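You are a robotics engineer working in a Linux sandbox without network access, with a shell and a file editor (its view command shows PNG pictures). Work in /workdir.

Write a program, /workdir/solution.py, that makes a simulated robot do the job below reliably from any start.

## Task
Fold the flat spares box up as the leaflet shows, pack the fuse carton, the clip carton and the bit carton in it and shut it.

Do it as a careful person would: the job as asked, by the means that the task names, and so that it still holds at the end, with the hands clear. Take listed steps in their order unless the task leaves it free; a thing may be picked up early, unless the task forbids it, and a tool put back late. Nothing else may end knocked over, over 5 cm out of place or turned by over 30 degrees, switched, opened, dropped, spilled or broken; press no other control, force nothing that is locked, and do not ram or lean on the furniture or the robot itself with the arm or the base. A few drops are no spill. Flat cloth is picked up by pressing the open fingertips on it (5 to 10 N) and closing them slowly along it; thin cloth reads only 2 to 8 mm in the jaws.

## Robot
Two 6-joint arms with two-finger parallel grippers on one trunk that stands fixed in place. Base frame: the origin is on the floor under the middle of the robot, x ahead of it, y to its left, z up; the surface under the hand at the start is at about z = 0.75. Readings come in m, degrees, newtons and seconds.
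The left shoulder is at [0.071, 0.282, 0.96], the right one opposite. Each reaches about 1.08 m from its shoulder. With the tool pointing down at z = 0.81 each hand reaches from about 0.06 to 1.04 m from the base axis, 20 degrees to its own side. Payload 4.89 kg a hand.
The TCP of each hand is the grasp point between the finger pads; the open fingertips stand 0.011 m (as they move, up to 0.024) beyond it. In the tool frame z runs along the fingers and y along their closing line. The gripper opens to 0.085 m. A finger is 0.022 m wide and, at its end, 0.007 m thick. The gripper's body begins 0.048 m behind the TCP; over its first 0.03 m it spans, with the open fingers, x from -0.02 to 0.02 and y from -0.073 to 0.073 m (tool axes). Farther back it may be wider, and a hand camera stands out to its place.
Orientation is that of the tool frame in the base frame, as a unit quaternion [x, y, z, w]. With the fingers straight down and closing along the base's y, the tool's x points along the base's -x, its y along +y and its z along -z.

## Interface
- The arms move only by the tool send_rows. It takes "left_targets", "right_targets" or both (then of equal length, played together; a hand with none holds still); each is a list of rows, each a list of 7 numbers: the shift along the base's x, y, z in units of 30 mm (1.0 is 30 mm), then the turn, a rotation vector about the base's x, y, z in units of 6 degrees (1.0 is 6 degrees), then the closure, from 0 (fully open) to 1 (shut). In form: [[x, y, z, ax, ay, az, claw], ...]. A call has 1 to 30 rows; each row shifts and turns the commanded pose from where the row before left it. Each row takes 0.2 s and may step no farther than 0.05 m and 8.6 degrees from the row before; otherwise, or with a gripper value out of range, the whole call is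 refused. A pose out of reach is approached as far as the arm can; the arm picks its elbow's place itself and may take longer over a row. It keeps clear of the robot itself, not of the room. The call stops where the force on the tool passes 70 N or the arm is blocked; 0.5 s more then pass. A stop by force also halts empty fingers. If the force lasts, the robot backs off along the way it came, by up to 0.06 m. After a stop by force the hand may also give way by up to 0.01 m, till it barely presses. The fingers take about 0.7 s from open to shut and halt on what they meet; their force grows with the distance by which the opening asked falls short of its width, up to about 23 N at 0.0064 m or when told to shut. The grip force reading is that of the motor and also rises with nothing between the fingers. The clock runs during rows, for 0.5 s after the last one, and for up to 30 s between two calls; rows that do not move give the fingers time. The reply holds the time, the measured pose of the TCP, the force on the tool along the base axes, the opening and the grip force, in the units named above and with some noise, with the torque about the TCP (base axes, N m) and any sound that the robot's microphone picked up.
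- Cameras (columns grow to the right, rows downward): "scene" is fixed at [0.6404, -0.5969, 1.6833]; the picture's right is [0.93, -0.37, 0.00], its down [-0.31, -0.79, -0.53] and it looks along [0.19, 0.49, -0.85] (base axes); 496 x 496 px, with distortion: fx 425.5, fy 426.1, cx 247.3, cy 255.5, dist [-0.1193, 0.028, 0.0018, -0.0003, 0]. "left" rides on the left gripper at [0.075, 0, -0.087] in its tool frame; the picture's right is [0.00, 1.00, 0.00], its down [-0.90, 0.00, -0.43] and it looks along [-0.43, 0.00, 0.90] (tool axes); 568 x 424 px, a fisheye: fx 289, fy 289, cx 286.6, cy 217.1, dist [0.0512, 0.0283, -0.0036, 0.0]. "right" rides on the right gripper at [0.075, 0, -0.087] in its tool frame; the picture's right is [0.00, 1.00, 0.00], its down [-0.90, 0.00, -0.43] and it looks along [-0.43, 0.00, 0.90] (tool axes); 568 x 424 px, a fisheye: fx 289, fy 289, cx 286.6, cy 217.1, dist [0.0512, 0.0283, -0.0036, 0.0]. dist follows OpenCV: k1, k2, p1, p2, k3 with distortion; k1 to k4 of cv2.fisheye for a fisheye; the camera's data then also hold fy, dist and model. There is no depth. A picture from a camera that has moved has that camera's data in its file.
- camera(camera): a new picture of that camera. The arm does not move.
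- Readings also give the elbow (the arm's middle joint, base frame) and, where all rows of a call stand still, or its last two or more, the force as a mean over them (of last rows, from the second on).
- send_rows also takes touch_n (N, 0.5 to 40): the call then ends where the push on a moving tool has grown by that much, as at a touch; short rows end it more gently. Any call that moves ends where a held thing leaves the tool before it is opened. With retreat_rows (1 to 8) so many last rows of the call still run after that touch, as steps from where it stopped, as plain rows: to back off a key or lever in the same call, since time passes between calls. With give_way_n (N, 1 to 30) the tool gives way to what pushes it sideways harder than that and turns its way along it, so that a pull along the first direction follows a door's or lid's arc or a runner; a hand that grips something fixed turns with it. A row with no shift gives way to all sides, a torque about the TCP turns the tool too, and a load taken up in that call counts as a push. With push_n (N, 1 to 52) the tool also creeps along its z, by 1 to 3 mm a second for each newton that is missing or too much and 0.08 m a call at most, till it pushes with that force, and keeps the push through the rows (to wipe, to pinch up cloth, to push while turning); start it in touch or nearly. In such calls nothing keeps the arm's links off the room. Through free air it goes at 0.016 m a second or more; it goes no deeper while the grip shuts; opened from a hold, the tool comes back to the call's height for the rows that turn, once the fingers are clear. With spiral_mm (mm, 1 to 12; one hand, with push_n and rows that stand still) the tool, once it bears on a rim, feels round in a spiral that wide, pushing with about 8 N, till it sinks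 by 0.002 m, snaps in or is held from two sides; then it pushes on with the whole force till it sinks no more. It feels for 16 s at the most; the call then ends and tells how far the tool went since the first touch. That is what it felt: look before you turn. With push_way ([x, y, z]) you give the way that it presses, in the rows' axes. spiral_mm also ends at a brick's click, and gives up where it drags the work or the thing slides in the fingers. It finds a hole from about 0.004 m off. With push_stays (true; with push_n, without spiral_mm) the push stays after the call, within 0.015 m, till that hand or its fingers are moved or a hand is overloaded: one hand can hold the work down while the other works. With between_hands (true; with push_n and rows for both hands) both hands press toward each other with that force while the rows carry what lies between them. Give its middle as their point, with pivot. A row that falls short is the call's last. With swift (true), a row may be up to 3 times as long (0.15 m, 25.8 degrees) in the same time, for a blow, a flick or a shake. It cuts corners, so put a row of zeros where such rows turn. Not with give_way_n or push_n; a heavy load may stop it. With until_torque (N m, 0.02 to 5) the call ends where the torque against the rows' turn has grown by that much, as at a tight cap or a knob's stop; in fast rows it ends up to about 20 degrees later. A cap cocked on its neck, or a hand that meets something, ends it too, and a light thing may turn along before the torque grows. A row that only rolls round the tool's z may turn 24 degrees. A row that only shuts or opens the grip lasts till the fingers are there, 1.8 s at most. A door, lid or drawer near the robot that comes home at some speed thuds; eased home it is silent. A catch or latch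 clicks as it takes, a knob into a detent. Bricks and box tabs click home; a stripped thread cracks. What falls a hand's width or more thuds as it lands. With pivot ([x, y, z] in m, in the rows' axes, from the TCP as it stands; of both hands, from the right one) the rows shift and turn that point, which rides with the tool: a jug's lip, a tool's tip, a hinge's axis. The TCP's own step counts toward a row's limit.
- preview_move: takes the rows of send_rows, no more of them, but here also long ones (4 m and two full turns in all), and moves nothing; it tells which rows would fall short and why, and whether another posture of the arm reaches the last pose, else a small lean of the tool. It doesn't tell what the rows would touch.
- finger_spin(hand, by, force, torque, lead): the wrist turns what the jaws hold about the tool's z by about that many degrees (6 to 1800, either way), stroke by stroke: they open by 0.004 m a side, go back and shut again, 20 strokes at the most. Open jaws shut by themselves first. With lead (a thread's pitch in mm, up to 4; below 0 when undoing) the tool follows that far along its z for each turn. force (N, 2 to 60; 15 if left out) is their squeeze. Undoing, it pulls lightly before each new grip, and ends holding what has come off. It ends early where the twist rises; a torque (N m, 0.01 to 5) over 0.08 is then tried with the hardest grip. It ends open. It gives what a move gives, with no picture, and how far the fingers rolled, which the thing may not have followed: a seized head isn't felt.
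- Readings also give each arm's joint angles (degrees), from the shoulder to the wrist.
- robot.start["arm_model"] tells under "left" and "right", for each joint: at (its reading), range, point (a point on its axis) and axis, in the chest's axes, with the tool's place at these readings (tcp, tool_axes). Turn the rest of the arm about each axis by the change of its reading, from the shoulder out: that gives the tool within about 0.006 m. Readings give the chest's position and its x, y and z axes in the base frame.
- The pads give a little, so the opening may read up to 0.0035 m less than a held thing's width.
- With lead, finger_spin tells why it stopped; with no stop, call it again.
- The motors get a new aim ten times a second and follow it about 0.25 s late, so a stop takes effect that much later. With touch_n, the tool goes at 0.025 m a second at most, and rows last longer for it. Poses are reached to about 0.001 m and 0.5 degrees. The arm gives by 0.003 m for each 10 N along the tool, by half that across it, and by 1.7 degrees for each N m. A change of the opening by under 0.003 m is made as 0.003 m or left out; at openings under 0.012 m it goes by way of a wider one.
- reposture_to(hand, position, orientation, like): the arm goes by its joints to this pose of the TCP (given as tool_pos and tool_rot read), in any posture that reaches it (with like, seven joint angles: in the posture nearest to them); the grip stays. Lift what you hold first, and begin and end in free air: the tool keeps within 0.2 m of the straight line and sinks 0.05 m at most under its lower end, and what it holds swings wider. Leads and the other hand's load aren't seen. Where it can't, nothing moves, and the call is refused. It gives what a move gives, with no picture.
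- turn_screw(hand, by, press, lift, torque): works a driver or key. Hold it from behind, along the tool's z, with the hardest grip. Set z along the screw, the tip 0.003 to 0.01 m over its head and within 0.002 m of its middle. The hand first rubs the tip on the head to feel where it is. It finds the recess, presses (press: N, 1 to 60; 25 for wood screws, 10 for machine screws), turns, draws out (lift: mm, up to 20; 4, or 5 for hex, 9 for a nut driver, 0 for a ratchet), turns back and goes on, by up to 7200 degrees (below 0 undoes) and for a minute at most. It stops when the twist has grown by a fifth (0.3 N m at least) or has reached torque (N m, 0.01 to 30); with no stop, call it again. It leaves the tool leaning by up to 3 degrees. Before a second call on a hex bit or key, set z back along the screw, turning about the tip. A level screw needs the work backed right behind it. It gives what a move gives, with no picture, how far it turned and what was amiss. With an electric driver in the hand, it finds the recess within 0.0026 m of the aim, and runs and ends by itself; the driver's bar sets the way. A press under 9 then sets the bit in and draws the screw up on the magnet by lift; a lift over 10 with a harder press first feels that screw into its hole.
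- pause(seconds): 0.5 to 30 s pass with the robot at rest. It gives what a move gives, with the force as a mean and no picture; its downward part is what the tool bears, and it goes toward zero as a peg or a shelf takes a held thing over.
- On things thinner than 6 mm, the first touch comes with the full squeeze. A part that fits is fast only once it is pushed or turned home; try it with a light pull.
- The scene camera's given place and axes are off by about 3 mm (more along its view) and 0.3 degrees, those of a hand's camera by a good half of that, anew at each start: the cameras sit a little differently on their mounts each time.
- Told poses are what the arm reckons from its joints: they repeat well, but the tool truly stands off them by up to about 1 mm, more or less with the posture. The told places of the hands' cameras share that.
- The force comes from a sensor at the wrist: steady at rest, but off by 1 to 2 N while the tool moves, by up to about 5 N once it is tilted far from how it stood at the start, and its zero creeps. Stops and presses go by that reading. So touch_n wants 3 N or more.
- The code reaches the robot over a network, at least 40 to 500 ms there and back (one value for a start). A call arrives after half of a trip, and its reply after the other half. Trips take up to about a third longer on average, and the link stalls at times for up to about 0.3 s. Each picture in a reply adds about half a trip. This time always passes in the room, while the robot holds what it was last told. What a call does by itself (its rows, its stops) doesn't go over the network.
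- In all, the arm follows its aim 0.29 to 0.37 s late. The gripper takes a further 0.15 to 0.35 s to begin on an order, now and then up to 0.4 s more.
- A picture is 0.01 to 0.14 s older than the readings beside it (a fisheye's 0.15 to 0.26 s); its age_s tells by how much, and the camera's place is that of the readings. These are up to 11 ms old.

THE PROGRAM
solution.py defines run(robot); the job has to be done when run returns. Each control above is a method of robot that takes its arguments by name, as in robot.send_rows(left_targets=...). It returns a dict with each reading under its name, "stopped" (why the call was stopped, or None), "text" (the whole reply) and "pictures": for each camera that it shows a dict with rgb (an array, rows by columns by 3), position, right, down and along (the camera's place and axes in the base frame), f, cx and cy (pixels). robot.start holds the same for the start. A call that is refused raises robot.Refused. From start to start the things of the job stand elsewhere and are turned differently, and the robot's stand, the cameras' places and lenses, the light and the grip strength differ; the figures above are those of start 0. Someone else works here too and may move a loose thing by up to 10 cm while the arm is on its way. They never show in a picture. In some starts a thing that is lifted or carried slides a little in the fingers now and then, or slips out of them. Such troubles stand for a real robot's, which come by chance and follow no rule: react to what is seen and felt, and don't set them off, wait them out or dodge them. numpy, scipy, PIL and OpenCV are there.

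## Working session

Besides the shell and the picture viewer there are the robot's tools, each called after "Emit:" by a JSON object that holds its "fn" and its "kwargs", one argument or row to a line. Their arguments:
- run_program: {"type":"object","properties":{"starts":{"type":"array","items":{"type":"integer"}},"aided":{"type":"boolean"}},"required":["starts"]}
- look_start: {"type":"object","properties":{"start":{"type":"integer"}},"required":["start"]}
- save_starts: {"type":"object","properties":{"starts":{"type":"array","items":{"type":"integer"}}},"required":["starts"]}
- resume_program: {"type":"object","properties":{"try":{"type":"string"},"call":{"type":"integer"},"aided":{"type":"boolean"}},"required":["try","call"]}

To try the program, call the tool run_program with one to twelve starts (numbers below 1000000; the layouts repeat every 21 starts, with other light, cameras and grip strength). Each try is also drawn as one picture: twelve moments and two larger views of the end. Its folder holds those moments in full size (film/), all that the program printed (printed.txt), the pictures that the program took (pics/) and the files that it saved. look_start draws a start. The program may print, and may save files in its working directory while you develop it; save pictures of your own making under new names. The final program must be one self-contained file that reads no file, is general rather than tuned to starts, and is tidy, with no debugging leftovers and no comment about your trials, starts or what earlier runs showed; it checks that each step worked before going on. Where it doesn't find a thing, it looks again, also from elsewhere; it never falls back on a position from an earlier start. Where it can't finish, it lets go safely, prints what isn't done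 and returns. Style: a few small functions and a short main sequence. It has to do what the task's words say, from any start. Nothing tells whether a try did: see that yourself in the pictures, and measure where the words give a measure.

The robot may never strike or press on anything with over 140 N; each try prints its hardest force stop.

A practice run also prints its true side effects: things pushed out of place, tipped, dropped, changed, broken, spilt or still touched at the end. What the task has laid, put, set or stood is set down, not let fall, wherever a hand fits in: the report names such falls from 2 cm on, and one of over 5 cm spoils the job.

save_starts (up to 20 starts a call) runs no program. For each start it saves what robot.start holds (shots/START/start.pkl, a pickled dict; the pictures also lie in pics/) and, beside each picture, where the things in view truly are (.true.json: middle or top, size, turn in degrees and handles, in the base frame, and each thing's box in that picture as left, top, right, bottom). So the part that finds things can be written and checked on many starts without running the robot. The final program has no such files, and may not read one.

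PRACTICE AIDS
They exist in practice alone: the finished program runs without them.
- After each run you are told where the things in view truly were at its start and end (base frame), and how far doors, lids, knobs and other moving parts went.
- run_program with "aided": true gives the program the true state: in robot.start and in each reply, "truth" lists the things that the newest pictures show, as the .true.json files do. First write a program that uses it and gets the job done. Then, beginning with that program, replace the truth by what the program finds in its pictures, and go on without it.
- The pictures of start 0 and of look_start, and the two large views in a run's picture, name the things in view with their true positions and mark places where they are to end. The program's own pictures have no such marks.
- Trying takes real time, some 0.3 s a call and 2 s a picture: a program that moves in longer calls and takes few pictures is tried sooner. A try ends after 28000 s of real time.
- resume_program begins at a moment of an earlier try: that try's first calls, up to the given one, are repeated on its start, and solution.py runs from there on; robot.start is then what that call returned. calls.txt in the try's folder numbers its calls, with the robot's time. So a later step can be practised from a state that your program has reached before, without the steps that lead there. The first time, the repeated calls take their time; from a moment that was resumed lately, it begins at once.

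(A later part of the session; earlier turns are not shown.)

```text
truly, at the start (base frame, m): flat spares box middle [0.707, -0.218, 0.751], turned -8.0 degrees; fuse carton middle [0.689, 0.229, 0.769], turned -100.0 degrees; flat spares box inside top [0.707, -0.216, 0.753], turned -8.0 degrees; clip carton middle [0.771, 0.221, 0.769], turned -96.0 degrees; bit carton middle [0.852, 0.213, 0.768], turned -92.0 degrees; spares board middle [0.771, 0.221, 0.754], turned -96.0 degrees; flat spares box left side middle [0.596, -0.202, 0.751], turned to 0.0 degrees (shut 90.0, open 0.0); flat spares box left front ear middle [0.581, -0.314, 0.751], turned to -0.0 degrees (shut 90.0, open 0.0); flat spares box lid flap middle [0.752, 0.097, 0.751], turned to 0.0 degrees (shut 90.0, open 0.0); flat spares box front wall middle [0.691, -0.328, 0.751], turned to -0.0 degrees (shut 90.0, open 0.0); flat spares box wall top middle [0.687, -0.356, 0.751], turned to -0.0 degrees (shut 90.0, open 0.0); flat spares box left back ear middle [0.612, -0.093, 0.751], turned to 0.0 degrees (shut 90.0, open 0.0); flat spares box left lid wing middle [0.638, 0.014, 0.751], turned to 0.0 degrees (shut 90.0, open 0.0); flat spares box inner wall middle [0.683, -0.383, 0.751], turned to 0.0 degrees (shut 90.0, open 0.0); steel parts dish middle [0.73, 0.54, 0.762], turned -90.0 degrees; flat spares box back wall middle [0.722, -0.108, 0.751], turned to -0.0 degrees (shut 90.0, open 0.0)
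truly, at the end (base frame, m): flat spares box right lid wing middle [0.692, 0.005, 0.781], turned to 93.9 degrees (shut 90.0, open 0.0); flat spares box left lid wing middle [0.663, -0.152, 0.781], turned to 97.7 degrees (shut 90.0, open 0.0); flat spares box right side middle [0.697, 0.01, 0.776], turned to 90.1 degrees (shut 90.0, open 0.0); flat spares box left side middle [0.665, -0.16, 0.776], turned to 89.9 degrees (shut 90.0, open 0.0); flat spares box lid middle [0.674, -0.073, 0.8], turned to 92.8 degrees (shut 90.0, open 0.0); flat spares box wall top middle [0.763, -0.09, 0.801], turned to 82.2 degrees (shut 90.0, open 0.0); flat spares box lid flap middle [0.755, -0.088, 0.779], turned to 86.8 degrees (shut 90.0, open 0.0); flat spares box inner wall middle [0.76, -0.089, 0.777], turned to 96.9 degrees (shut 90.0, open 0.0); flat spares box front wall middle [0.767, -0.091, 0.776], turned to 89.5 degrees (shut 90.0, open 0.0); flat spares box back wall middle [0.595, -0.059, 0.776], turned to 87.5 degrees (shut 90.0, open 0.0); spares board middle [0.771, 0.221, 0.754], turned -96.0 degrees
truly, parts that move: flat spares box left side turns from 90 (shut) to 0 (open) degrees: 0 at the start, 0 to 155.8 on the way, 89.9 at the end; flat spares box left front ear turns from 90 (shut) to 0 (open) degrees: -0 at the start, -62 to 149.4 on the way, 89.6 at the end; flat spares box lid flap turns from 90 (shut) to 0 (open) degrees: 0 at the start, 0 to 101.7 on the way, 86.8 at the end; flat spares box front wall turns from 90 (shut) to 0 (open) degrees: -0 at the start, -1.3 to 90.5 on the way, 89.5 at the end; flat spares box wall top turns from 90 (shut) to 0 (open) degrees: -0 at the start, -0.1 to 97.6 on the way, 82.2 at the end; flat spares box left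 back ear turns from 90 (shut) to 0 (open) degrees: 0 at the start, -61.9 to 160.5 on the way, 89.6 at the end; flat spares box left lid wing turns from 90 (shut) to 0 (open) degrees: 0 at the start, 0 to 165.5 on the way, 97.7 at the end; flat spares box inner wall turns from 90 (shut) to 0 (open) degrees: 0 at the start, 0 to 99.6 on the way, 96.9 at the end
The box is folded, packed and shut.

start 128: the program ran to its end; ended at 610 s after 233 calls; force stops 0; side effects: none; picture: runs/062_start128/film.png
truly, at the start (base frame, m): flat spares box middle [0.739, -0.137, 0.751], turned -1.0 degrees; fuse carton middle [0.627, 0.305, 0.769], turned -98.0 degrees; flat spares box inside top [0.739, -0.135, 0.753], turned -1.0 degrees; clip carton middle [0.709, 0.298, 0.769], turned -94.0 degrees; bit carton middle [0.79, 0.292, 0.768], turned -90.0 degrees; spares board middle [0.709, 0.298, 0.754], turned -94.0 degrees; flat spares box lid flap middle [0.746, 0.182, 0.751], turned to 0.0 degrees (shut 90.0, open 0.0); flat spares box left front ear middle [0.626, -0.247, 0.751], turned to -0.0 degrees (shut 90.0, open 0.0); flat spares box left side middle [0.628, -0.134, 0.751], turned to 0.0 degrees (shut 90.0, open 0.0); flat spares box front wall middle [0.737, -0.248, 0.751], turned to -0.0 degrees (shut 90.0, open 0.0); flat spares box wall top middle [0.736, -0.276, 0.751], turned to -0.0 degrees (shut 90.0, open 0.0); flat spares box inner wall middle [0.735, -0.303, 0.751], turned to -0.0 degrees (shut 90.0, open 0.0); flat spares box left back ear middle [0.631, -0.024, 0.751], turned to 0.0 degrees (shut 90.0, open 0.0); flat spares box left lid wing middle [0.643, 0.086, 0.751], turned to 0.0 degrees (shut 90.0, open 0.0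); flat spares box lid middle [0.744, 0.08, 0.751], turned to 0.0 degrees (shut 90.0, open 0.0); flat spares box back wall middle [0.742, -0.026, 0.751], turned to -0.0 degrees (shut 90.0, open 0.0)
truly, at the end (base frame, m): flat spares box right lid wing middle [0.694, 0.004, 0.782], turned to 94.8 degrees (shut 90.0, open 0.0); flat spares box left lid wing middle [0.664, -0.153, 0.782], turned to 96.5 degrees (shut 90.0, open 0.0); flat spares box left side middle [0.666, -0.161, 0.776], turned to 89.9 degrees (shut 90.0, open 0.0); flat spares box right side middle [0.699, 0.009, 0.776], turned to 90.3 degrees (shut 90.0, open 0.0); flat spares box lid middle [0.676, -0.074, 0.801], turned to 92.2 degrees (shut 90.0, open 0.0); flat spares box wall top middle [0.765, -0.092, 0.801], turned to 81.8 degrees (shut 90.0, open 0.0); flat spares box inner wall middle [0.761, -0.091, 0.777], turned to 97.3 degrees (shut 90.0, open 0.0); flat spares box front wall middle [0.768, -0.092, 0.776], turned to 89.5 degrees (shut 90.0, open 0.0); flat spares box back wall middle [0.597, -0.059, 0.776], turned to 87.5 degrees (shut 90.0, open 0.0); spares board middle [0.709, 0.298, 0.754], turned -94.0 degrees; big cross-head screwdriver middle [0.795, -0.475, 0.76], turned -72.0 degrees; mains tester screwdriver middle [0.864, -0.469, 0.756], turned -61.0 degrees; tester flag label middle [0.855, -0.495, 0.754], turned to 4.0 degrees (shut 0.0, open 170.0); toolbox latch middle [0.941, -0.489, 0.81], turned to 160.0 degrees (shut 0.0, open 160.0); left tray link middle [1.058, -0.357, 0.851], turned to 120.0 degrees (shut 0.0, open 120.0)
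truly, parts that move: flat spares box lid flap turns from 90 (shut) to 0 (open) degrees: 0 at the start, 0 to 105.8 on the way, 87.4 at the end; flat spares box left front ear turns from 90 (shut) to 0 (open) degrees: -0 at the start, -67.6 to 147.2 on the way, 89.6 at the end; flat spares box left side turns from 90 (shut) to 0 (open) degrees: 0 at the start, 0 to 157.5 on the way, 89.9 at the end; flat spares box front wall turns from 90 (shut) to 0 (open) degrees: -0 at the start, -1.3 to 90.6 on the way, 89.5 at the end; flat spares box wall top turns from 90 (shut) to 0 (open) degrees: -0 at the start, -0.1 to 97.6 on the way, 81.8 at the end; flat spares box inner wall turns from 90 (shut) to 0 (open) degrees: -0 at the start, -0 to 109.7 on the way, 97.3 at the end; flat spares box left back ear turns from 90 (shut) to 0 (open) degrees: 0 at the start, -67.6 to 159.3 on the way, 90.1 at the end; flat spares box left lid wing turns from 90 (shut) to 0 (open) degrees: 0 at the start, 0 to 163.5 on the way, 96.5 at the end
The box is folded, packed and shut.

start 129: the program ran to its end; ended at 627 s after 245 calls; force stops 0; side effects: none; picture: runs/062_start129/film.png
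truly, at the start (base frame, m): flat spares box middle [0.793, -0.038, 0.751], turned 145.0 degrees; fuse carton middle [0.639, 0.306, 0.769], turned -113.0 degrees; flat spares box inside top [0.792, -0.039, 0.753], turned 145.0 degrees; clip carton middle [0.716, 0.279, 0.769], turned -109.0 degrees; bit carton middle [0.794, 0.252, 0.768], turned -105.0 degrees; flat spares box right lid wing middle [0.583, -0.159, 0.751], turned to 0.0 degrees (shut 90.0, open 0.0); flat spares box lid middle [0.667, -0.215, 0.751], turned to 0.0 degrees (shut 90.0, open 0.0); flat spares box right back ear middle [0.638, -0.064, 0.751], turned to 0.0 degrees (shut 90.0, open 0.0); flat spares box back wall middle [0.728, -0.128, 0.751], turned to 0.0 degrees (shut 90.0, open 0.0); flat spares box lid flap middle [0.609, -0.298, 0.751], turned to -0.0 degrees (shut 90.0, open 0.0); spares board middle [0.716, 0.279, 0.754], turned -109.0 degrees; flat spares box left lid wing middle [0.748, -0.276, 0.751], turned to 0.0 degrees (shut 90.0, open 0.0); flat spares box right side middle [0.702, 0.027, 0.751], turned to -0.0 degrees (shut 90.0, open 0.0); flat spares box left back ear middle [0.819, -0.192, 0.751], turned to 0.0 degrees (shut 90.0, open 0.0); flat spares box left side middle [0.884, -0.102, 0.751], turned to 0.0 degrees (shut 90.0, open 0.0); flat spares box right front ear middle [0.767, 0.118, 0.751], turned to -0.0 degrees (shut 90.0, open 0.0)
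truly, at the end (base frame, m): flat spares box right lid wing middle [0.691, 0.003, 0.781], turned to 96.8 degrees (shut 90.0, open 0.0); flat spares box left lid wing middle [0.663, -0.154, 0.781], turned to 96.4 degrees (shut 90.0, open 0.0); flat spares box right side middle [0.696, 0.009, 0.776], turned to 90.2 degrees (shut 90.0, open 0.0); flat spares box left side middle [0.666, -0.161, 0.776], turned to 89.9 degrees (shut 90.0, open 0.0); flat spares box lid middle [0.674, -0.075, 0.8], turned to 92.7 degrees (shut 90.0, open 0.0); flat spares box wall top middle [0.763, -0.09, 0.801], turned to 81.7 degrees (shut 90.0, open 0.0); flat spares box lid flap middle [0.755, -0.089, 0.78], turned to 87.0 degrees (shut 90.0, open 0.0); flat spares box inner wall middle [0.759, -0.089, 0.777], turned to 97.4 degrees (shut 90.0, open 0.0); flat spares box front wall middle [0.766, -0.091, 0.776], turned to 89.5 degrees (shut 90.0, open 0.0); flat spares box back wall middle [0.595, -0.061, 0.776], turned to 87.5 degrees (shut 90.0, open 0.0); spares board middle [0.716, 0.279, 0.754], turned -109.0 degrees; big cross-head screwdriver middle [0.845, -0.525, 0.76], turned -72.0 degrees
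truly, parts that move: flat spares box right lid wing turns from 90 (shut) to 0 (open) degrees: 0 at the start, 0 to 164.4 on the way, 96.8 at the end; flat spares box lid turns from 90 (shut) to 0 (open) degrees: 0 at the start, -1.1 to 92.7 on the way, 92.7 at the end; flat spares box right back ear turns from 90 (shut) to 0 (open) degrees: 0 at the start, -70.3 to 160.8 on the way, 90.7 at the end; flat spares box back wall turns from 90 (shut) to 0 (open) degrees: 0 at the start, -0.9 to 90.6 on the way, 87.5 at the end; flat spares box lid flap turns from 90 (shut) to 0 (open) degrees: -0 at the start, -0 to 106.8 on the way, 87 at the end; flat spares box left lid wing turns from 90 (shut) to 0 (open) degrees: 0 at the start, 0 to 163.3 on the way, 96.4 at the end; flat spares box right side turns from 90 (shut) to 0 (open) degrees: -0 at the start, -0 to 158.3 on the way, 90.2 at the end; flat spares box left back ear turns from 90 (shut) to 0 (open) degrees: 0 at the start, -68.6 to 159.4 on the way, 90.6 at the end
The box is folded, packed and shut.

start 130: the program ran to its end; ended at 539 s after 233 calls; force stops 0; side effects: none; picture: runs/062_start130/film.png
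truly, at the start (base frame, m): flat spares box middle [0.735, -0.228, 0.751], turned -8.0 degrees; fuse carton middle [0.833, 0.216, 0.769], turned 77.0 degrees; flat spares box inside top [0.735, -0.226, 0.753], turned -8.0 degrees; clip carton middle [0.752, 0.228, 0.769], turned 81.0 degrees; bit carton middle [0.671, 0.241, 0.768], turned 85.0 degrees; flat spares box left side middle [0.625, -0.213, 0.751], turned to 0.0 degrees (shut 90.0, open 0.0); spares board middle [0.752, 0.228, 0.754], turned 81.0 degrees; flat spares box left front ear middle [0.61, -0.325, 0.751], turned to -0.0 degrees (shut 90.0, open 0.0); flat spares box left back ear middle [0.64, -0.103, 0.751], turned to 0.0 degrees (shut 90.0, open 0.0); flat spares box front wall middle [0.72, -0.338, 0.751], turned to -0.0 degrees (shut 90.0, open 0.0); flat spares box wall top middle [0.716, -0.366, 0.751], turned to -0.0 degrees (shut 90.0, open 0.0); flat spares box inner wall middle [0.712, -0.393, 0.751], turned to -0.0 degrees (shut 90.0, open 0.0); flat spares box back wall middle [0.75, -0.118, 0.751], turned to -0.0 degrees (shut 90.0, open 0.0); flat spares box lid flap middle [0.778, 0.088, 0.751], turned to 0.0 degrees (shut 90.0, open 0.0); flat spares box left lid wing middle [0.665, 0.004, 0.751], turned to 0.0 degrees (shut 90.0, open 0.0); steel parts dish middle [0.73, 0.54, 0.762], turned -90.0 degrees
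truly, at the end (base frame, m): flat spares box right lid wing middle [0.691, 0.004, 0.781], turned to 96.8 degrees (shut 90.0, open 0.0); flat spares box left lid wing middle [0.662, -0.153, 0.781], turned to 94.7 degrees (shut 90.0, open 0.0); flat spares box right side middle [0.696, 0.01, 0.776], turned to 90.0 degrees (shut 90.0, open 0.0); flat spares box left side middle [0.665, -0.16, 0.776], turned to 90.1 degrees (shut 90.0, open 0.0); flat spares box lid middle [0.674, -0.073, 0.8], turned to 93.0 degrees (shut 90.0, open 0.0); flat spares box wall top middle [0.763, -0.09, 0.801], turned to 82.1 degrees (shut 90.0, open 0.0); flat spares box inner wall middle [0.759, -0.089, 0.777], turned to 97.0 degrees (shut 90.0, open 0.0); flat spares box front wall middle [0.766, -0.09, 0.776], turned to 89.5 degrees (shut 90.0, open 0.0); flat spares box back wall middle [0.594, -0.059, 0.776], turned to 87.5 degrees (shut 90.0, open 0.0); spares board middle [0.752, 0.228, 0.754], turned 81.0 degrees
truly, parts that move: flat spares box left side turns from 90 (shut) to 0 (open) degrees: 0 at the start, 0 to 158.5 on the way, 90.1 at the end; flat spares box left front ear turns from 90 (shut) to 0 (open) degrees: -0 at the start, -70.7 to 143.9 on the way, 89.6 at the end; flat spares box left back ear turns from 90 (shut) to 0 (open) degrees: 0 at the start, -70.7 to 157.3 on the way, 89.7 at the end; flat spares box front wall turns from 90 (shut) to 0 (open) degrees: -0 at the start, -1.3 to 90.6 on the way, 89.5 at the end; flat spares box wall top turns from 90 (shut) to 0 (open) degrees: -0 at the start, -0.1 to 97.6 on the way, 82.1 at the end; flat spares box inner wall turns from 90 (shut) to 0 (open) degrees: -0 at the start, -0 to 109.6 on the way, 97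 at the end; flat spares box back wall turns from 90 (shut) to 0 (open) degrees: -0 at the start, -1.5 to 90.5 on the way, 87.5 at the end; flat spares box lid flap turns from 90 (shut) to 0 (open) degrees: 0 at the start, 0 to 106.7 on the way, 86.7 at the end
The box is folded, packed and shut.

start 131: the program ran to its end; ended at 646 s after 233 calls; force stops 0; side effects: none; picture: runs/062_start131/film.png
truly, at the start (base frame, m): flat spares box middle [0.839, -0.285, 0.751], turned 16.0 degrees; fuse carton middle [0.757, 0.316, 0.769], turned 172.0 degrees; flat spares box inside top [0.838, -0.283, 0.753], turned 16.0 degrees; clip carton middle [0.752, 0.234, 0.769], turned 176.0 degrees; bit carton middle [0.747, 0.152, 0.768], turned -180.0 degrees; spares board middle [0.752, 0.234, 0.754], turned 176.0 degrees; flat spares box left back ear middle [0.702, -0.208, 0.751], turned to 0.0 degrees (shut 90.0, open 0.0); flat spares box left side middle [0.732, -0.315, 0.751], turned to 0.0 degrees (shut 90.0, open 0.0); flat spares box left lid wing middle [0.682, -0.099, 0.751], turned to 0.0 degrees (shut 90.0, open 0.0); steel parts dish middle [0.78, 0.54, 0.762], turned -90.0 degrees; flat spares box left front ear middle [0.762, -0.423, 0.751], turned to -0.0 degrees (shut 90.0, open 0.0); flat spares box back wall middle [0.809, -0.177, 0.751], turned to -0.0 degrees (shut 90.0, open 0.0); flat spares box lid middle [0.78, -0.075, 0.751], turned to -0.0 degrees (shut 90.0, open 0.0); flat spares box front wall middle [0.869, -0.392, 0.751], turned to -0.0 degrees (shut 90.0, open 0.0); flat spares box lid flap middle [0.753, 0.022, 0.751], turned to 0.0 degrees (shut 90.0, open 0.0); screw practice block middle [0.97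, 0.55, 0.767], turned -90.0 degrees
truly, at the end (base frame, m): flat spares box right lid wing middle [0.709, 0.005, 0.781], turned to 95.3 degrees (shut 90.0, open 0.0); flat spares box left lid wing middle [0.679, -0.153, 0.781], turned to 95.5 degrees (shut 90.0, open 0.0); flat spares box right side middle [0.714, 0.011, 0.776], turned to 89.9 degrees (shut 90.0, open 0.0); flat spares box left side middle [0.682, -0.16, 0.776], turned to 89.9 degrees (shut 90.0, open 0.0); flat spares box lid middle [0.691, -0.073, 0.8], turned to 93.0 degrees (shut 90.0, open 0.0); flat spares box wall top middle [0.78, -0.09, 0.801], turned to 81.7 degrees (shut 90.0, open 0.0); flat spares box lid flap middle [0.772, -0.088, 0.779], turned to 86.7 degrees (shut 90.0, open 0.0); flat spares box inner wall middle [0.776, -0.089, 0.777], turned to 97.3 degrees (shut 90.0, open 0.0); flat spares box front wall middle [0.783, -0.091, 0.776], turned to 89.5 degrees (shut 90.0, open 0.0); flat spares box back wall middle [0.612, -0.058, 0.776], turned to 87.5 degrees (shut 90.0, open 0.0); spares board middle [0.752, 0.234, 0.754], turned 176.0 degrees
truly, parts that move: flat spares box left back ear turns from 90 (shut) to 0 (open) degrees: 0 at the start, -70.1 to 158.9 on the way, 89.4 at the end; flat spares box left side turns from 90 (shut) to 0 (open) degrees: 0 at the start, 0 to 158.3 on the way, 89.9 at the end; flat spares box left lid wing turns from 90 (shut) to 0 (open) degrees: 0 at the start, 0 to 161.9 on the way, 95.5 at the end; flat spares box left front ear turns from 90 (shut) to 0 (open) degrees: -0 at the start, -70.1 to 147.2 on the way, 89.6 at the end; flat spares box back wall turns from 90 (shut) to 0 (open) degrees: -0 at the start, -1.6 to 90.6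 on the way, 87.5 at the end; flat spares box lid turns from 90 (shut) to 0 (open) degrees: -0 at the start, -1.8 to 93 on the way, 93 at the end; flat spares box front wall turns from 90 (shut) to 0 (open) degrees: -0 at the start, -1.3 to 90.5 on the way, 89.5 at the end; flat spares box lid flap turns from 90 (shut) to 0 (open) degrees: 0 at the start, 0 to 100.5 on the way, 86.7 at the end
The box is folded, packed and shut.

start 132: the program ran to its end; ended at 588 s after 245 calls; force stops 0; side effects: none; picture: runs/062_start132/film.png
truly, at the start (base frame, m): flat spares box middle [0.76, -0.192, 0.751], turned 27.0 degrees; fuse carton middle [0.78, 0.204, 0.769], turned -4.0 degrees; flat spares box inside top [0.759, -0.191, 0.753], turned 27.0 degrees; clip carton middle [0.78, 0.286, 0.769], turned 0.0 degrees; bit carton middle [0.779, 0.368, 0.768], turned 4.0 degrees; flat spares box left side middle [0.661, -0.243, 0.751], turned to 0.0 degrees (shut 90.0, open 0.0); flat spares box left back ear middle [0.611, -0.144, 0.751], turned to 0.0 degrees (shut 90.0, open 0.0); flat spares box left front ear middle [0.713, -0.343, 0.751], turned to -0.0 degrees (shut 90.0, open 0.0); flat spares box left lid wing middle [0.57, -0.042, 0.751], turned to 0.0 degrees (shut 90.0, open 0.0); flat spares box back wall middle [0.709, -0.093, 0.751], turned to -0.0 degrees (shut 90.0, open 0.0); flat spares box front wall middle [0.811, -0.291, 0.751], turned to -0.0 degrees (shut 90.0, open 0.0); flat spares box lid middle [0.661, 0.001, 0.751], turned to -0.0 degrees (shut 90.0, open 0.0); spares board middle [0.78, 0.286, 0.754], turned 0.0 degrees; flat spares box wall top middle [0.824, -0.316, 0.751], turned to -0.0 degrees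 (shut 90.0, open 0.0); flat spares box lid flap middle [0.615, 0.091, 0.751], turned to 0.0 degrees (shut 90.0, open 0.0); flat spares box inner wall middle [0.836, -0.34, 0.751], turned to 0.0 degrees (shut 90.0, open 0.0)
truly, at the end (base frame, m): flat spares box left lid wing middle [0.682, -0.152, 0.781], turned to 96.2 degrees (shut 90.0, open 0.0); flat spares box right lid wing middle [0.711, 0.006, 0.781], turned to 93.6 degrees (shut 90.0, open 0.0); flat spares box left side middle [0.685, -0.16, 0.776], turned to 89.8 degrees (shut 90.0, open 0.0); flat spares box right side middle [0.716, 0.01, 0.776], turned to 90.3 degrees (shut 90.0, open 0.0); flat spares box lid middle [0.693, -0.073, 0.8], turned to 93.0 degrees (shut 90.0, open 0.0); flat spares box wall top middle [0.783, -0.09, 0.801], turned to 81.7 degrees (shut 90.0, open 0.0); flat spares box inner wall middle [0.779, -0.089, 0.777], turned to 97.4 degrees (shut 90.0, open 0.0); flat spares box front wall middle [0.786, -0.09, 0.776], turned to 89.5 degrees (shut 90.0, open 0.0); flat spares box back wall middle [0.614, -0.059, 0.776], turned to 87.5 degrees (shut 90.0, open 0.0); spares board middle [0.78, 0.286, 0.754], turned 0.0 degrees; big cross-head screwdriver middle [0.895, -0.525, 0.76], turned -72.0 degrees
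truly, parts that move: flat spares box left side turns from 90 (shut) to 0 (open) degrees: 0 at the start, 0 to 153 on the way, 89.8 at the end; flat spares box left back ear turns from 90 (shut) to 0 (open) degrees: 0 at the start, -52.3 to 160 on the way, 89.4 at the end; flat spares box left front ear turns from 90 (shut) to 0 (open) degrees: -0 at the start, -52.3 to 151.7 on the way, 89.6 at the end; flat spares box left lid wing turns from 90 (shut) to 0 (open) degrees: 0 at the start, 0 to 163.8 on the way, 96.2 at the end; flat spares box back wall turns from 90 (shut) to 0 (open) degrees: -0 at the start, -1.5 to 90.5 on the way, 87.5 at the end; flat spares box front wall turns from 90 (shut) to 0 (open) degrees: -0 at the start, -1.2 to 90.6 on the way, 89.5 at the end; flat spares box lid turns from 90 (shut) to 0 (open) degrees: -0 at the start, -1.5 to 93 on the way, 93 at the end; flat spares box wall top turns from 90 (shut) to 0 (open) degrees: -0 at the start, -0.1 to 97.8 on the way, 81.7 at the end
The box is folded, packed and shut.

start 133: the program ran to its end; ended at 614 s after 234 calls; force stops 0; side effects: none; picture: runs/062_start133/film.png
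truly, at the start (base frame, m): flat spares box middle [0.808, -0.271, 0.751], turned -10.0 degrees; fuse carton middle [0.743, 0.175, 0.769], turned -83.0 degrees; flat spares box inside top [0.809, -0.269, 0.753], turned -10.0 degrees; clip carton middle [0.823, 0.191, 0.769], turned -79.0 degrees; bit carton middle [0.904, 0.206, 0.768], turned -75.0 degrees; flat spares box left side middle [0.699, -0.251, 0.751], turned to 0.0 degrees (shut 90.0, open 0.0); flat spares box left front ear middle [0.679, -0.361, 0.751], turned to -0.0 degrees (shut 90.0, open 0.0); flat spares box left back ear middle [0.719, -0.142, 0.751], turned to 0.0 degrees (shut 90.0, open 0.0); flat spares box front wall middle [0.788, -0.38, 0.751], turned to -0.0 degrees (shut 90.0, open 0.0); flat spares box back wall middle [0.829, -0.161, 0.751], turned to -0.0 degrees (shut 90.0, open 0.0); flat spares box wall top middle [0.783, -0.408, 0.751], turned to -0.0 degrees (shut 90.0, open 0.0); flat spares box inner wall middle [0.779, -0.435, 0.751], turned to 0.0 degrees (shut 90.0, open 0.0); spares board middle [0.823, 0.191, 0.754], turned -79.0 degrees; flat spares box left lid wing middle [0.749, -0.036, 0.751], turned to 0.0 degrees (shut 90.0, open 0.0); flat spares box right side middle [0.918, -0.291, 0.751], turned to 0.0 degrees (shut 90.0, open 0.0); flat spares box lid middle [0.848, -0.057, 0.751], turned to 0.0 degrees (shut 90.0, open 0.0)
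truly, at the end (base frame, m): flat spares box right lid wing middle [0.708, 0.003, 0.782], turned to 94.9 degrees (shut 90.0, open 0.0); flat spares box left lid wing middle [0.678, -0.154, 0.782], turned to 96.7 degrees (shut 90.0, open 0.0); flat spares box right side middle [0.713, 0.009, 0.776], turned to 90.0 degrees (shut 90.0, open 0.0); flat spares box left side middle [0.681, -0.161, 0.776], turned to 89.8 degrees (shut 90.0, open 0.0); flat spares box lid middle [0.69, -0.075, 0.801], turned to 92.4 degrees (shut 90.0, open 0.0); flat spares box wall top middle [0.779, -0.092, 0.801], turned to 81.1 degrees (shut 90.0, open 0.0); flat spares box inner wall middle [0.775, -0.092, 0.777], turned to 98.0 degrees (shut 90.0, open 0.0); flat spares box front wall middle [0.782, -0.093, 0.776], turned to 89.5 degrees (shut 90.0, open 0.0); flat spares box back wall middle [0.611, -0.06, 0.776], turned to 87.4 degrees (shut 90.0, open 0.0); spares board middle [0.823, 0.191, 0.754], turned -79.0 degrees
truly, parts that move: flat spares box left side turns from 90 (shut) to 0 (open) degrees: 0 at the start, 0 to 157.5 on the way, 89.8 at the end; flat spares box left front ear turns from 90 (shut) to 0 (open) degrees: -0 at the start, -67.4 to 146.1 on the way, 89.6 at the end; flat spares box left back ear turns from 90 (shut) to 0 (open) degrees: 0 at the start, -67.4 to 159 on the way, 89.6 at the end; flat spares box front wall turns from 90 (shut) to 0 (open) degrees: -0 at the start, -1.3 to 90.5 on the way, 89.5 at the end; flat spares box back wall turns from 90 (shut) to 0 (open) degrees: -0 at the start, -1.5 to 90.5 on the way, 87.4 at the end; flat spares box wall top turns from 90 (shut) to 0 (open) degrees: -0 at the start, -0 to 97.5 on the way,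 81.1 at the end; flat spares box inner wall turns from 90 (shut) to 0 (open) degrees: 0 at the start, 0 to 109.2 on the way, 98 at the end; flat spares box left lid wing turns from 90 (shut) to 0 (open) degrees: 0 at the start, 0 to 164.1 on the way, 96.7 at the end
The box is folded, packed and shut.

start 134: the program ran to its end; ended at 611 s after 233 calls; force stops 0; side effects: none; picture: runs/062_start134/film.png
truly, at the start (base frame, m): flat spares box middle [0.732, -0.191, 0.751], turned -8.0 degrees; fuse carton middle [0.582, 0.278, 0.769], turned -110.0 degrees; flat spares box inside top [0.733, -0.189, 0.753], turned -8.0 degrees; clip carton middle [0.661, 0.255, 0.769], turned -106.0 degrees; bit carton middle [0.74, 0.232, 0.768], turned -102.0 degrees; spares board middle [0.661, 0.255, 0.754], turned -106.0 degrees; flat spares box left side middle [0.622, -0.175, 0.751], turned to 0.0 degrees (shut 90.0, open 0.0); flat spares box left front ear middle [0.606, -0.286, 0.751], turned to -0.0 degrees (shut 90.0, open 0.0); flat spares box lid flap middle [0.778, 0.125, 0.751], turned to 0.0 degrees (shut 90.0, open 0.0); flat spares box left back ear middle [0.639, -0.065, 0.751], turned to 0.0 degrees (shut 90.0, open 0.0); flat spares box left lid wing middle [0.664, 0.042, 0.751], turned to 0.0 degrees (shut 90.0, open 0.0); flat spares box front wall middle [0.716, -0.301, 0.751], turned to -0.0 degrees (shut 90.0, open 0.0); flat spares box wall top middle [0.712, -0.328, 0.751], turned to -0.0 degrees (shut 90.0, open 0.0); flat spares box inner wall middle [0.708, -0.356, 0.751], turned to -0.0 degrees (shut 90.0, open 0.0); flat spares box lid middle [0.764, 0.024, 0.751], turned to 0.0 degrees (shut 90.0, open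 0.0); flat spares box back wall middle [0.748, -0.081, 0.751], turned to -0.0 degrees (shut 90.0, open 0.0)
truly, at the end (base frame, m): flat spares box right lid wing middle [0.693, 0.004, 0.781], turned to 96.2 degrees (shut 90.0, open 0.0); flat spares box left lid wing middle [0.664, -0.153, 0.781], turned to 96.8 degrees (shut 90.0, open 0.0); flat spares box right side middle [0.698, 0.01, 0.776], turned to 90.2 degrees (shut 90.0, open 0.0); flat spares box left side middle [0.666, -0.16, 0.776], turned to 89.9 degrees (shut 90.0, open 0.0); flat spares box lid middle [0.675, -0.074, 0.8], turned to 92.7 degrees (shut 90.0, open 0.0); flat spares box wall top middle [0.764, -0.09, 0.801], turned to 81.9 degrees (shut 90.0, open 0.0); flat spares box inner wall middle [0.76, -0.09, 0.777], turned to 97.2 degrees (shut 90.0, open 0.0); flat spares box front wall middle [0.767, -0.091, 0.776], turned to 89.5 degrees (shut 90.0, open 0.0); flat spares box back wall middle [0.596, -0.059, 0.776], turned to 87.5 degrees (shut 90.0, open 0.0); spares board middle [0.661, 0.255, 0.754], turned -106.0 degrees; big cross-head screwdriver middle [0.795, -0.525, 0.76], turned -72.0 degrees; mains tester screwdriver middle [0.864, -0.519, 0.756], turned -61.0 degrees
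truly, parts that move: flat spares box left side turns from 90 (shut) to 0 (open) degrees: 0 at the start, 0 to 157.6 on the way, 89.9 at the end; flat spares box left front ear turns from 90 (shut) to 0 (open) degrees: -0 at the start, -68 to 146.8 on the way, 89.6 at the end; flat spares box lid flap turns from 90 (shut) to 0 (open) degrees: 0 at the start, 0 to 106.1 on the way, 87 at the end; flat spares box left back ear turns from 90 (shut) to 0 (open) degrees: 0 at the start, -68 to 159 on the way, 90.2 at the end; flat spares box left lid wing turns from 90 (shut) to 0 (open) degrees: 0 at the start, 0 to 164.2 on the way, 96.8 at the end; flat spares box front wall turns from 90 (shut) to 0 (open) degrees: -0 at the start, -1.4 to 90.5 on the way, 89.5 at the end; flat spares box wall top turns from 90 (shut) to 0 (open) degrees: -0 at the start, -0.1 to 97.7 on the way, 81.9 at the end; flat spares box inner wall turns from 90 (shut) to 0 (open) degrees: -0 at the start, -0 to 110.3 on the way, 97.2 at the end
The box is folded, packed and shut.

start 135: the program ran to its end; ended at 584 s after 233 calls; force stops 0; side effects: none; picture: runs/062_start135/film.png
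truly, at the start (base frame, m): flat spares box middle [0.776, -0.04, 0.751], turned -150.0 degrees; fuse carton middle [0.856, 0.242, 0.769], turned 60.0 degrees; flat spares box inside top [0.777, -0.042, 0.753], turned -150.0 degrees; clip carton middle [0.783, 0.278, 0.769], turned 64.0 degrees; bit carton middle [0.709, 0.314, 0.768], turned 68.0 degrees; flat spares box right front ear middle [0.624, 0.002, 0.751], turned to -0.0 degrees (shut 90.0, open 0.0); flat spares box right side middle [0.68, -0.096, 0.751], turned to 0.0 degrees (shut 90.0, open 0.0); flat spares box right back ear middle [0.735, -0.192, 0.751], turned to 0.0 degrees (shut 90.0, open 0.0); flat spares box front wall middle [0.721, 0.056, 0.751], turned to -0.0 degrees (shut 90.0, open 0.0); flat spares box wall top middle [0.707, 0.08, 0.751], turned to 0.0 degrees (shut 90.0, open 0.0); flat spares box inner wall middle [0.693, 0.104, 0.751], turned to 0.0 degrees (shut 90.0, open 0.0); flat spares box back wall middle [0.832, -0.137, 0.751], turned to 0.0 degrees (shut 90.0, open 0.0); steel parts dish middle [0.78, 0.59, 0.762], turned -90.0 degrees; flat spares box right lid wing middle [0.799, -0.282, 0.751], turned to 0.0 degrees (shut 90.0, open 0.0); spares board middle [0.783, 0.278, 0.754], turned 64.0 degrees; flat spares box left front ear middle [0.816, 0.112, 0.751], turned to -0.0 degrees (shut 90.0, open 0.0)
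truly, at the end (base frame, m): flat spares box right lid wing middle [0.707, 0.003, 0.782], turned to 96.4 degrees (shut 90.0, open 0.0); flat spares box left lid wing middle [0.678, -0.155, 0.782], turned to 95.5 degrees (shut 90.0, open 0.0); flat spares box right side middle [0.712, 0.009, 0.776], turned to 90.2 degrees (shut 90.0, open 0.0); flat spares box left side middle [0.681, -0.162, 0.776], turned to 89.9 degrees (shut 90.0, open 0.0); flat spares box lid middle [0.69, -0.075, 0.801], turned to 92.5 degrees (shut 90.0, open 0.0); flat spares box wall top middle [0.779, -0.091, 0.801], turned to 81.6 degrees (shut 90.0, open 0.0); flat spares box lid flap middle [0.771, -0.09, 0.781], turned to 87.1 degrees (shut 90.0, open 0.0); flat spares box inner wall middle [0.775, -0.091, 0.777], turned to 97.4 degrees (shut 90.0, open 0.0); flat spares box front wall middle [0.782, -0.092, 0.776], turned to 89.5 degrees (shut 90.0, open 0.0); flat spares box back wall middle [0.61, -0.061, 0.776], turned to 87.4 degrees (shut 90.0, open 0.0); spares board middle [0.783, 0.278, 0.754], turned 64.0 degrees; big cross-head screwdriver middle [0.895, -0.525, 0.76], turned -72.0 degrees
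truly, parts that move: flat spares box right front ear turns from 90 (shut) to 0 (open) degrees: -0 at the start, -68.1 to 145.6 on the way, 89.6 at the end; flat spares box right side turns from 90 (shut) to 0 (open) degrees: 0 at the start, 0 to 157.7 on the way, 90.2 at the end; flat spares box right back ear turns from 90 (shut) to 0 (open) degrees: 0 at the start, -68 to 157.1 on the way, 89.4 at the end; flat spares box front wall turns from 90 (shut) to 0 (open) degrees: -0 at the start, -1.3 to 90.6 on the way, 89.5 at the end; flat spares box wall top turns from 90 (shut) to 0 (open) degrees: 0 at the start, 0 to 97.9 on the way, 81.6 at the end; flat spares box inner wall turns from 90 (shut) to 0 (open) degrees: 0 at the start, 0 to 109.7 on the way, 97.4 at the end; flat spares box back wall turns from 90 (shut) to 0 (open) degrees: 0 at the start, -1.6 to 90.5 on the way, 87.4 at the end; flat spares box right lid wing turns from 90 (shut) to 0 (open) degrees: 0 at the start, 0 to 163.8 on the way, 96.4 at the end
The box is folded, packed and shut.
```

```bash
cd /workdir; python3 - <<'E'
import glob,os
from PIL import Image,ImageDraw
ds=sorted(glob.glob('runs/062_*'))
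W,H=260,220
sheet=Image.new('RGB',(W*6,H*4))
for i,d in enumerate(ds):
    fs=sorted(glob.glob(d+'/pics/*_right.png'))
    for j,f in enumerate(fs[-2:]):
        im=Image.open(f).convert('RGB').crop((170,100,430,320))
        ImageDraw.Draw(im).text((3,3),d[-3:]+(' packed',' end')[j],fill=(255,255,0))
        sheet.paste(im,((i%3*2+j)*W,i//3*H))
sheet.save('v/final062.png')
E
cmp solution.py runs/062_start135/solution.py && echo same; grep -n "#" solution.py | cut -c1-150; cat runs/062_start135/printed.txt
```

```text
same
11:# Lengths are in mm and angles in degrees; heights count from the table top.
19:PAD = (11, 7.5)  # half the width and half the thickness of the shut fingertips
53:# ---------------------------------------------------------------- the hands
54:# A pose is [x, y, z of the middle of the fingertips, lean of the wrist toward x and y, spin, gap].
151:        self.aim.update({h: self.at(h) for h in paths if self.aim[h][2] > 85})  # in free air, start from the readings
164:                if stop and "left the tool" in stop:  # also told when card slides off a finger; grips are checked apart
179:# ---------------------------------------------------------------- the things, in their own frames
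194:# The box's frame lies in the middle of its bottom. Its x points to the lid till the tray stands, then away from it.
195:MID = 1.4  # half the card's thickness
200:SPINE = BLANK[(BLANK[:, 0] < -160) | (BLANK[:, 0] > 185)]  # what stays flat while the sides and ears are folded
204:WINGS = outline([(-275, 84), (-190, 84)], 41, 5)  # as they stand on the lid while it lies flat behind the tray
208:# Where each carton is out of the way of the next ones and of the lid's wings and flap.
212:# ---------------------------------------------------------------- seeing
213:CORNER, EXTENT = np.array([200, -650]), (900, 1200)  # the part of the table's plane that is mapped, 1 mm a pixel
230:        rgb[(v > 170) | (v > 38) & (np.abs(u) > 85)] = np.nan  # the open fingers
393:# ---------------------------------------------------------------- laying the blank out
464:# ---------------------------------------------------------------- folding
466:BOTTOM_HOLD = {"left": ((10, 25), (0, 22)), "right": ((25, -25), (10, -20))}  # where each hand presses, and its lean
559:    end = -95  # where the fingers' middle stands when they touch
622:# ---------------------------------------------------------------- moving the tray
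666:# ---------------------------------------------------------------- packing and shutting
678:            return carton  # it leans on something, and was seen better from afar
734:# How high the finger comes in, and how far from the lid's hinge it pushes at each angle. A lid that has sprung open is
735:# pushed by the back wall first, or its wings would come down on the ears.
777:# ---------------------------------------------------------------- the job
The box is folded, packed and shut.
```

View /workdir/v/final062.png

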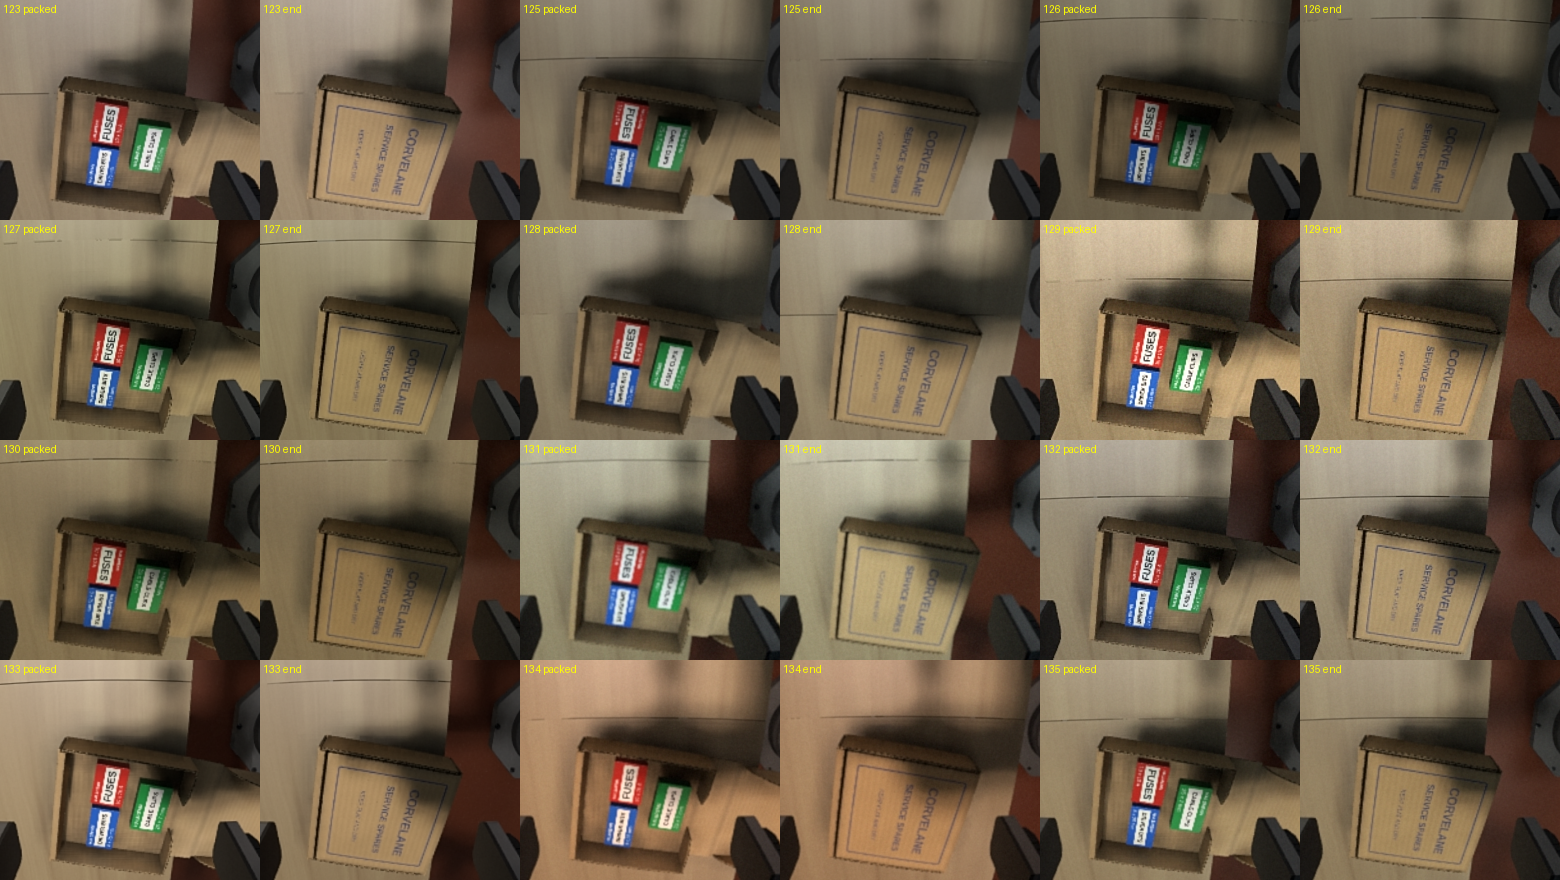

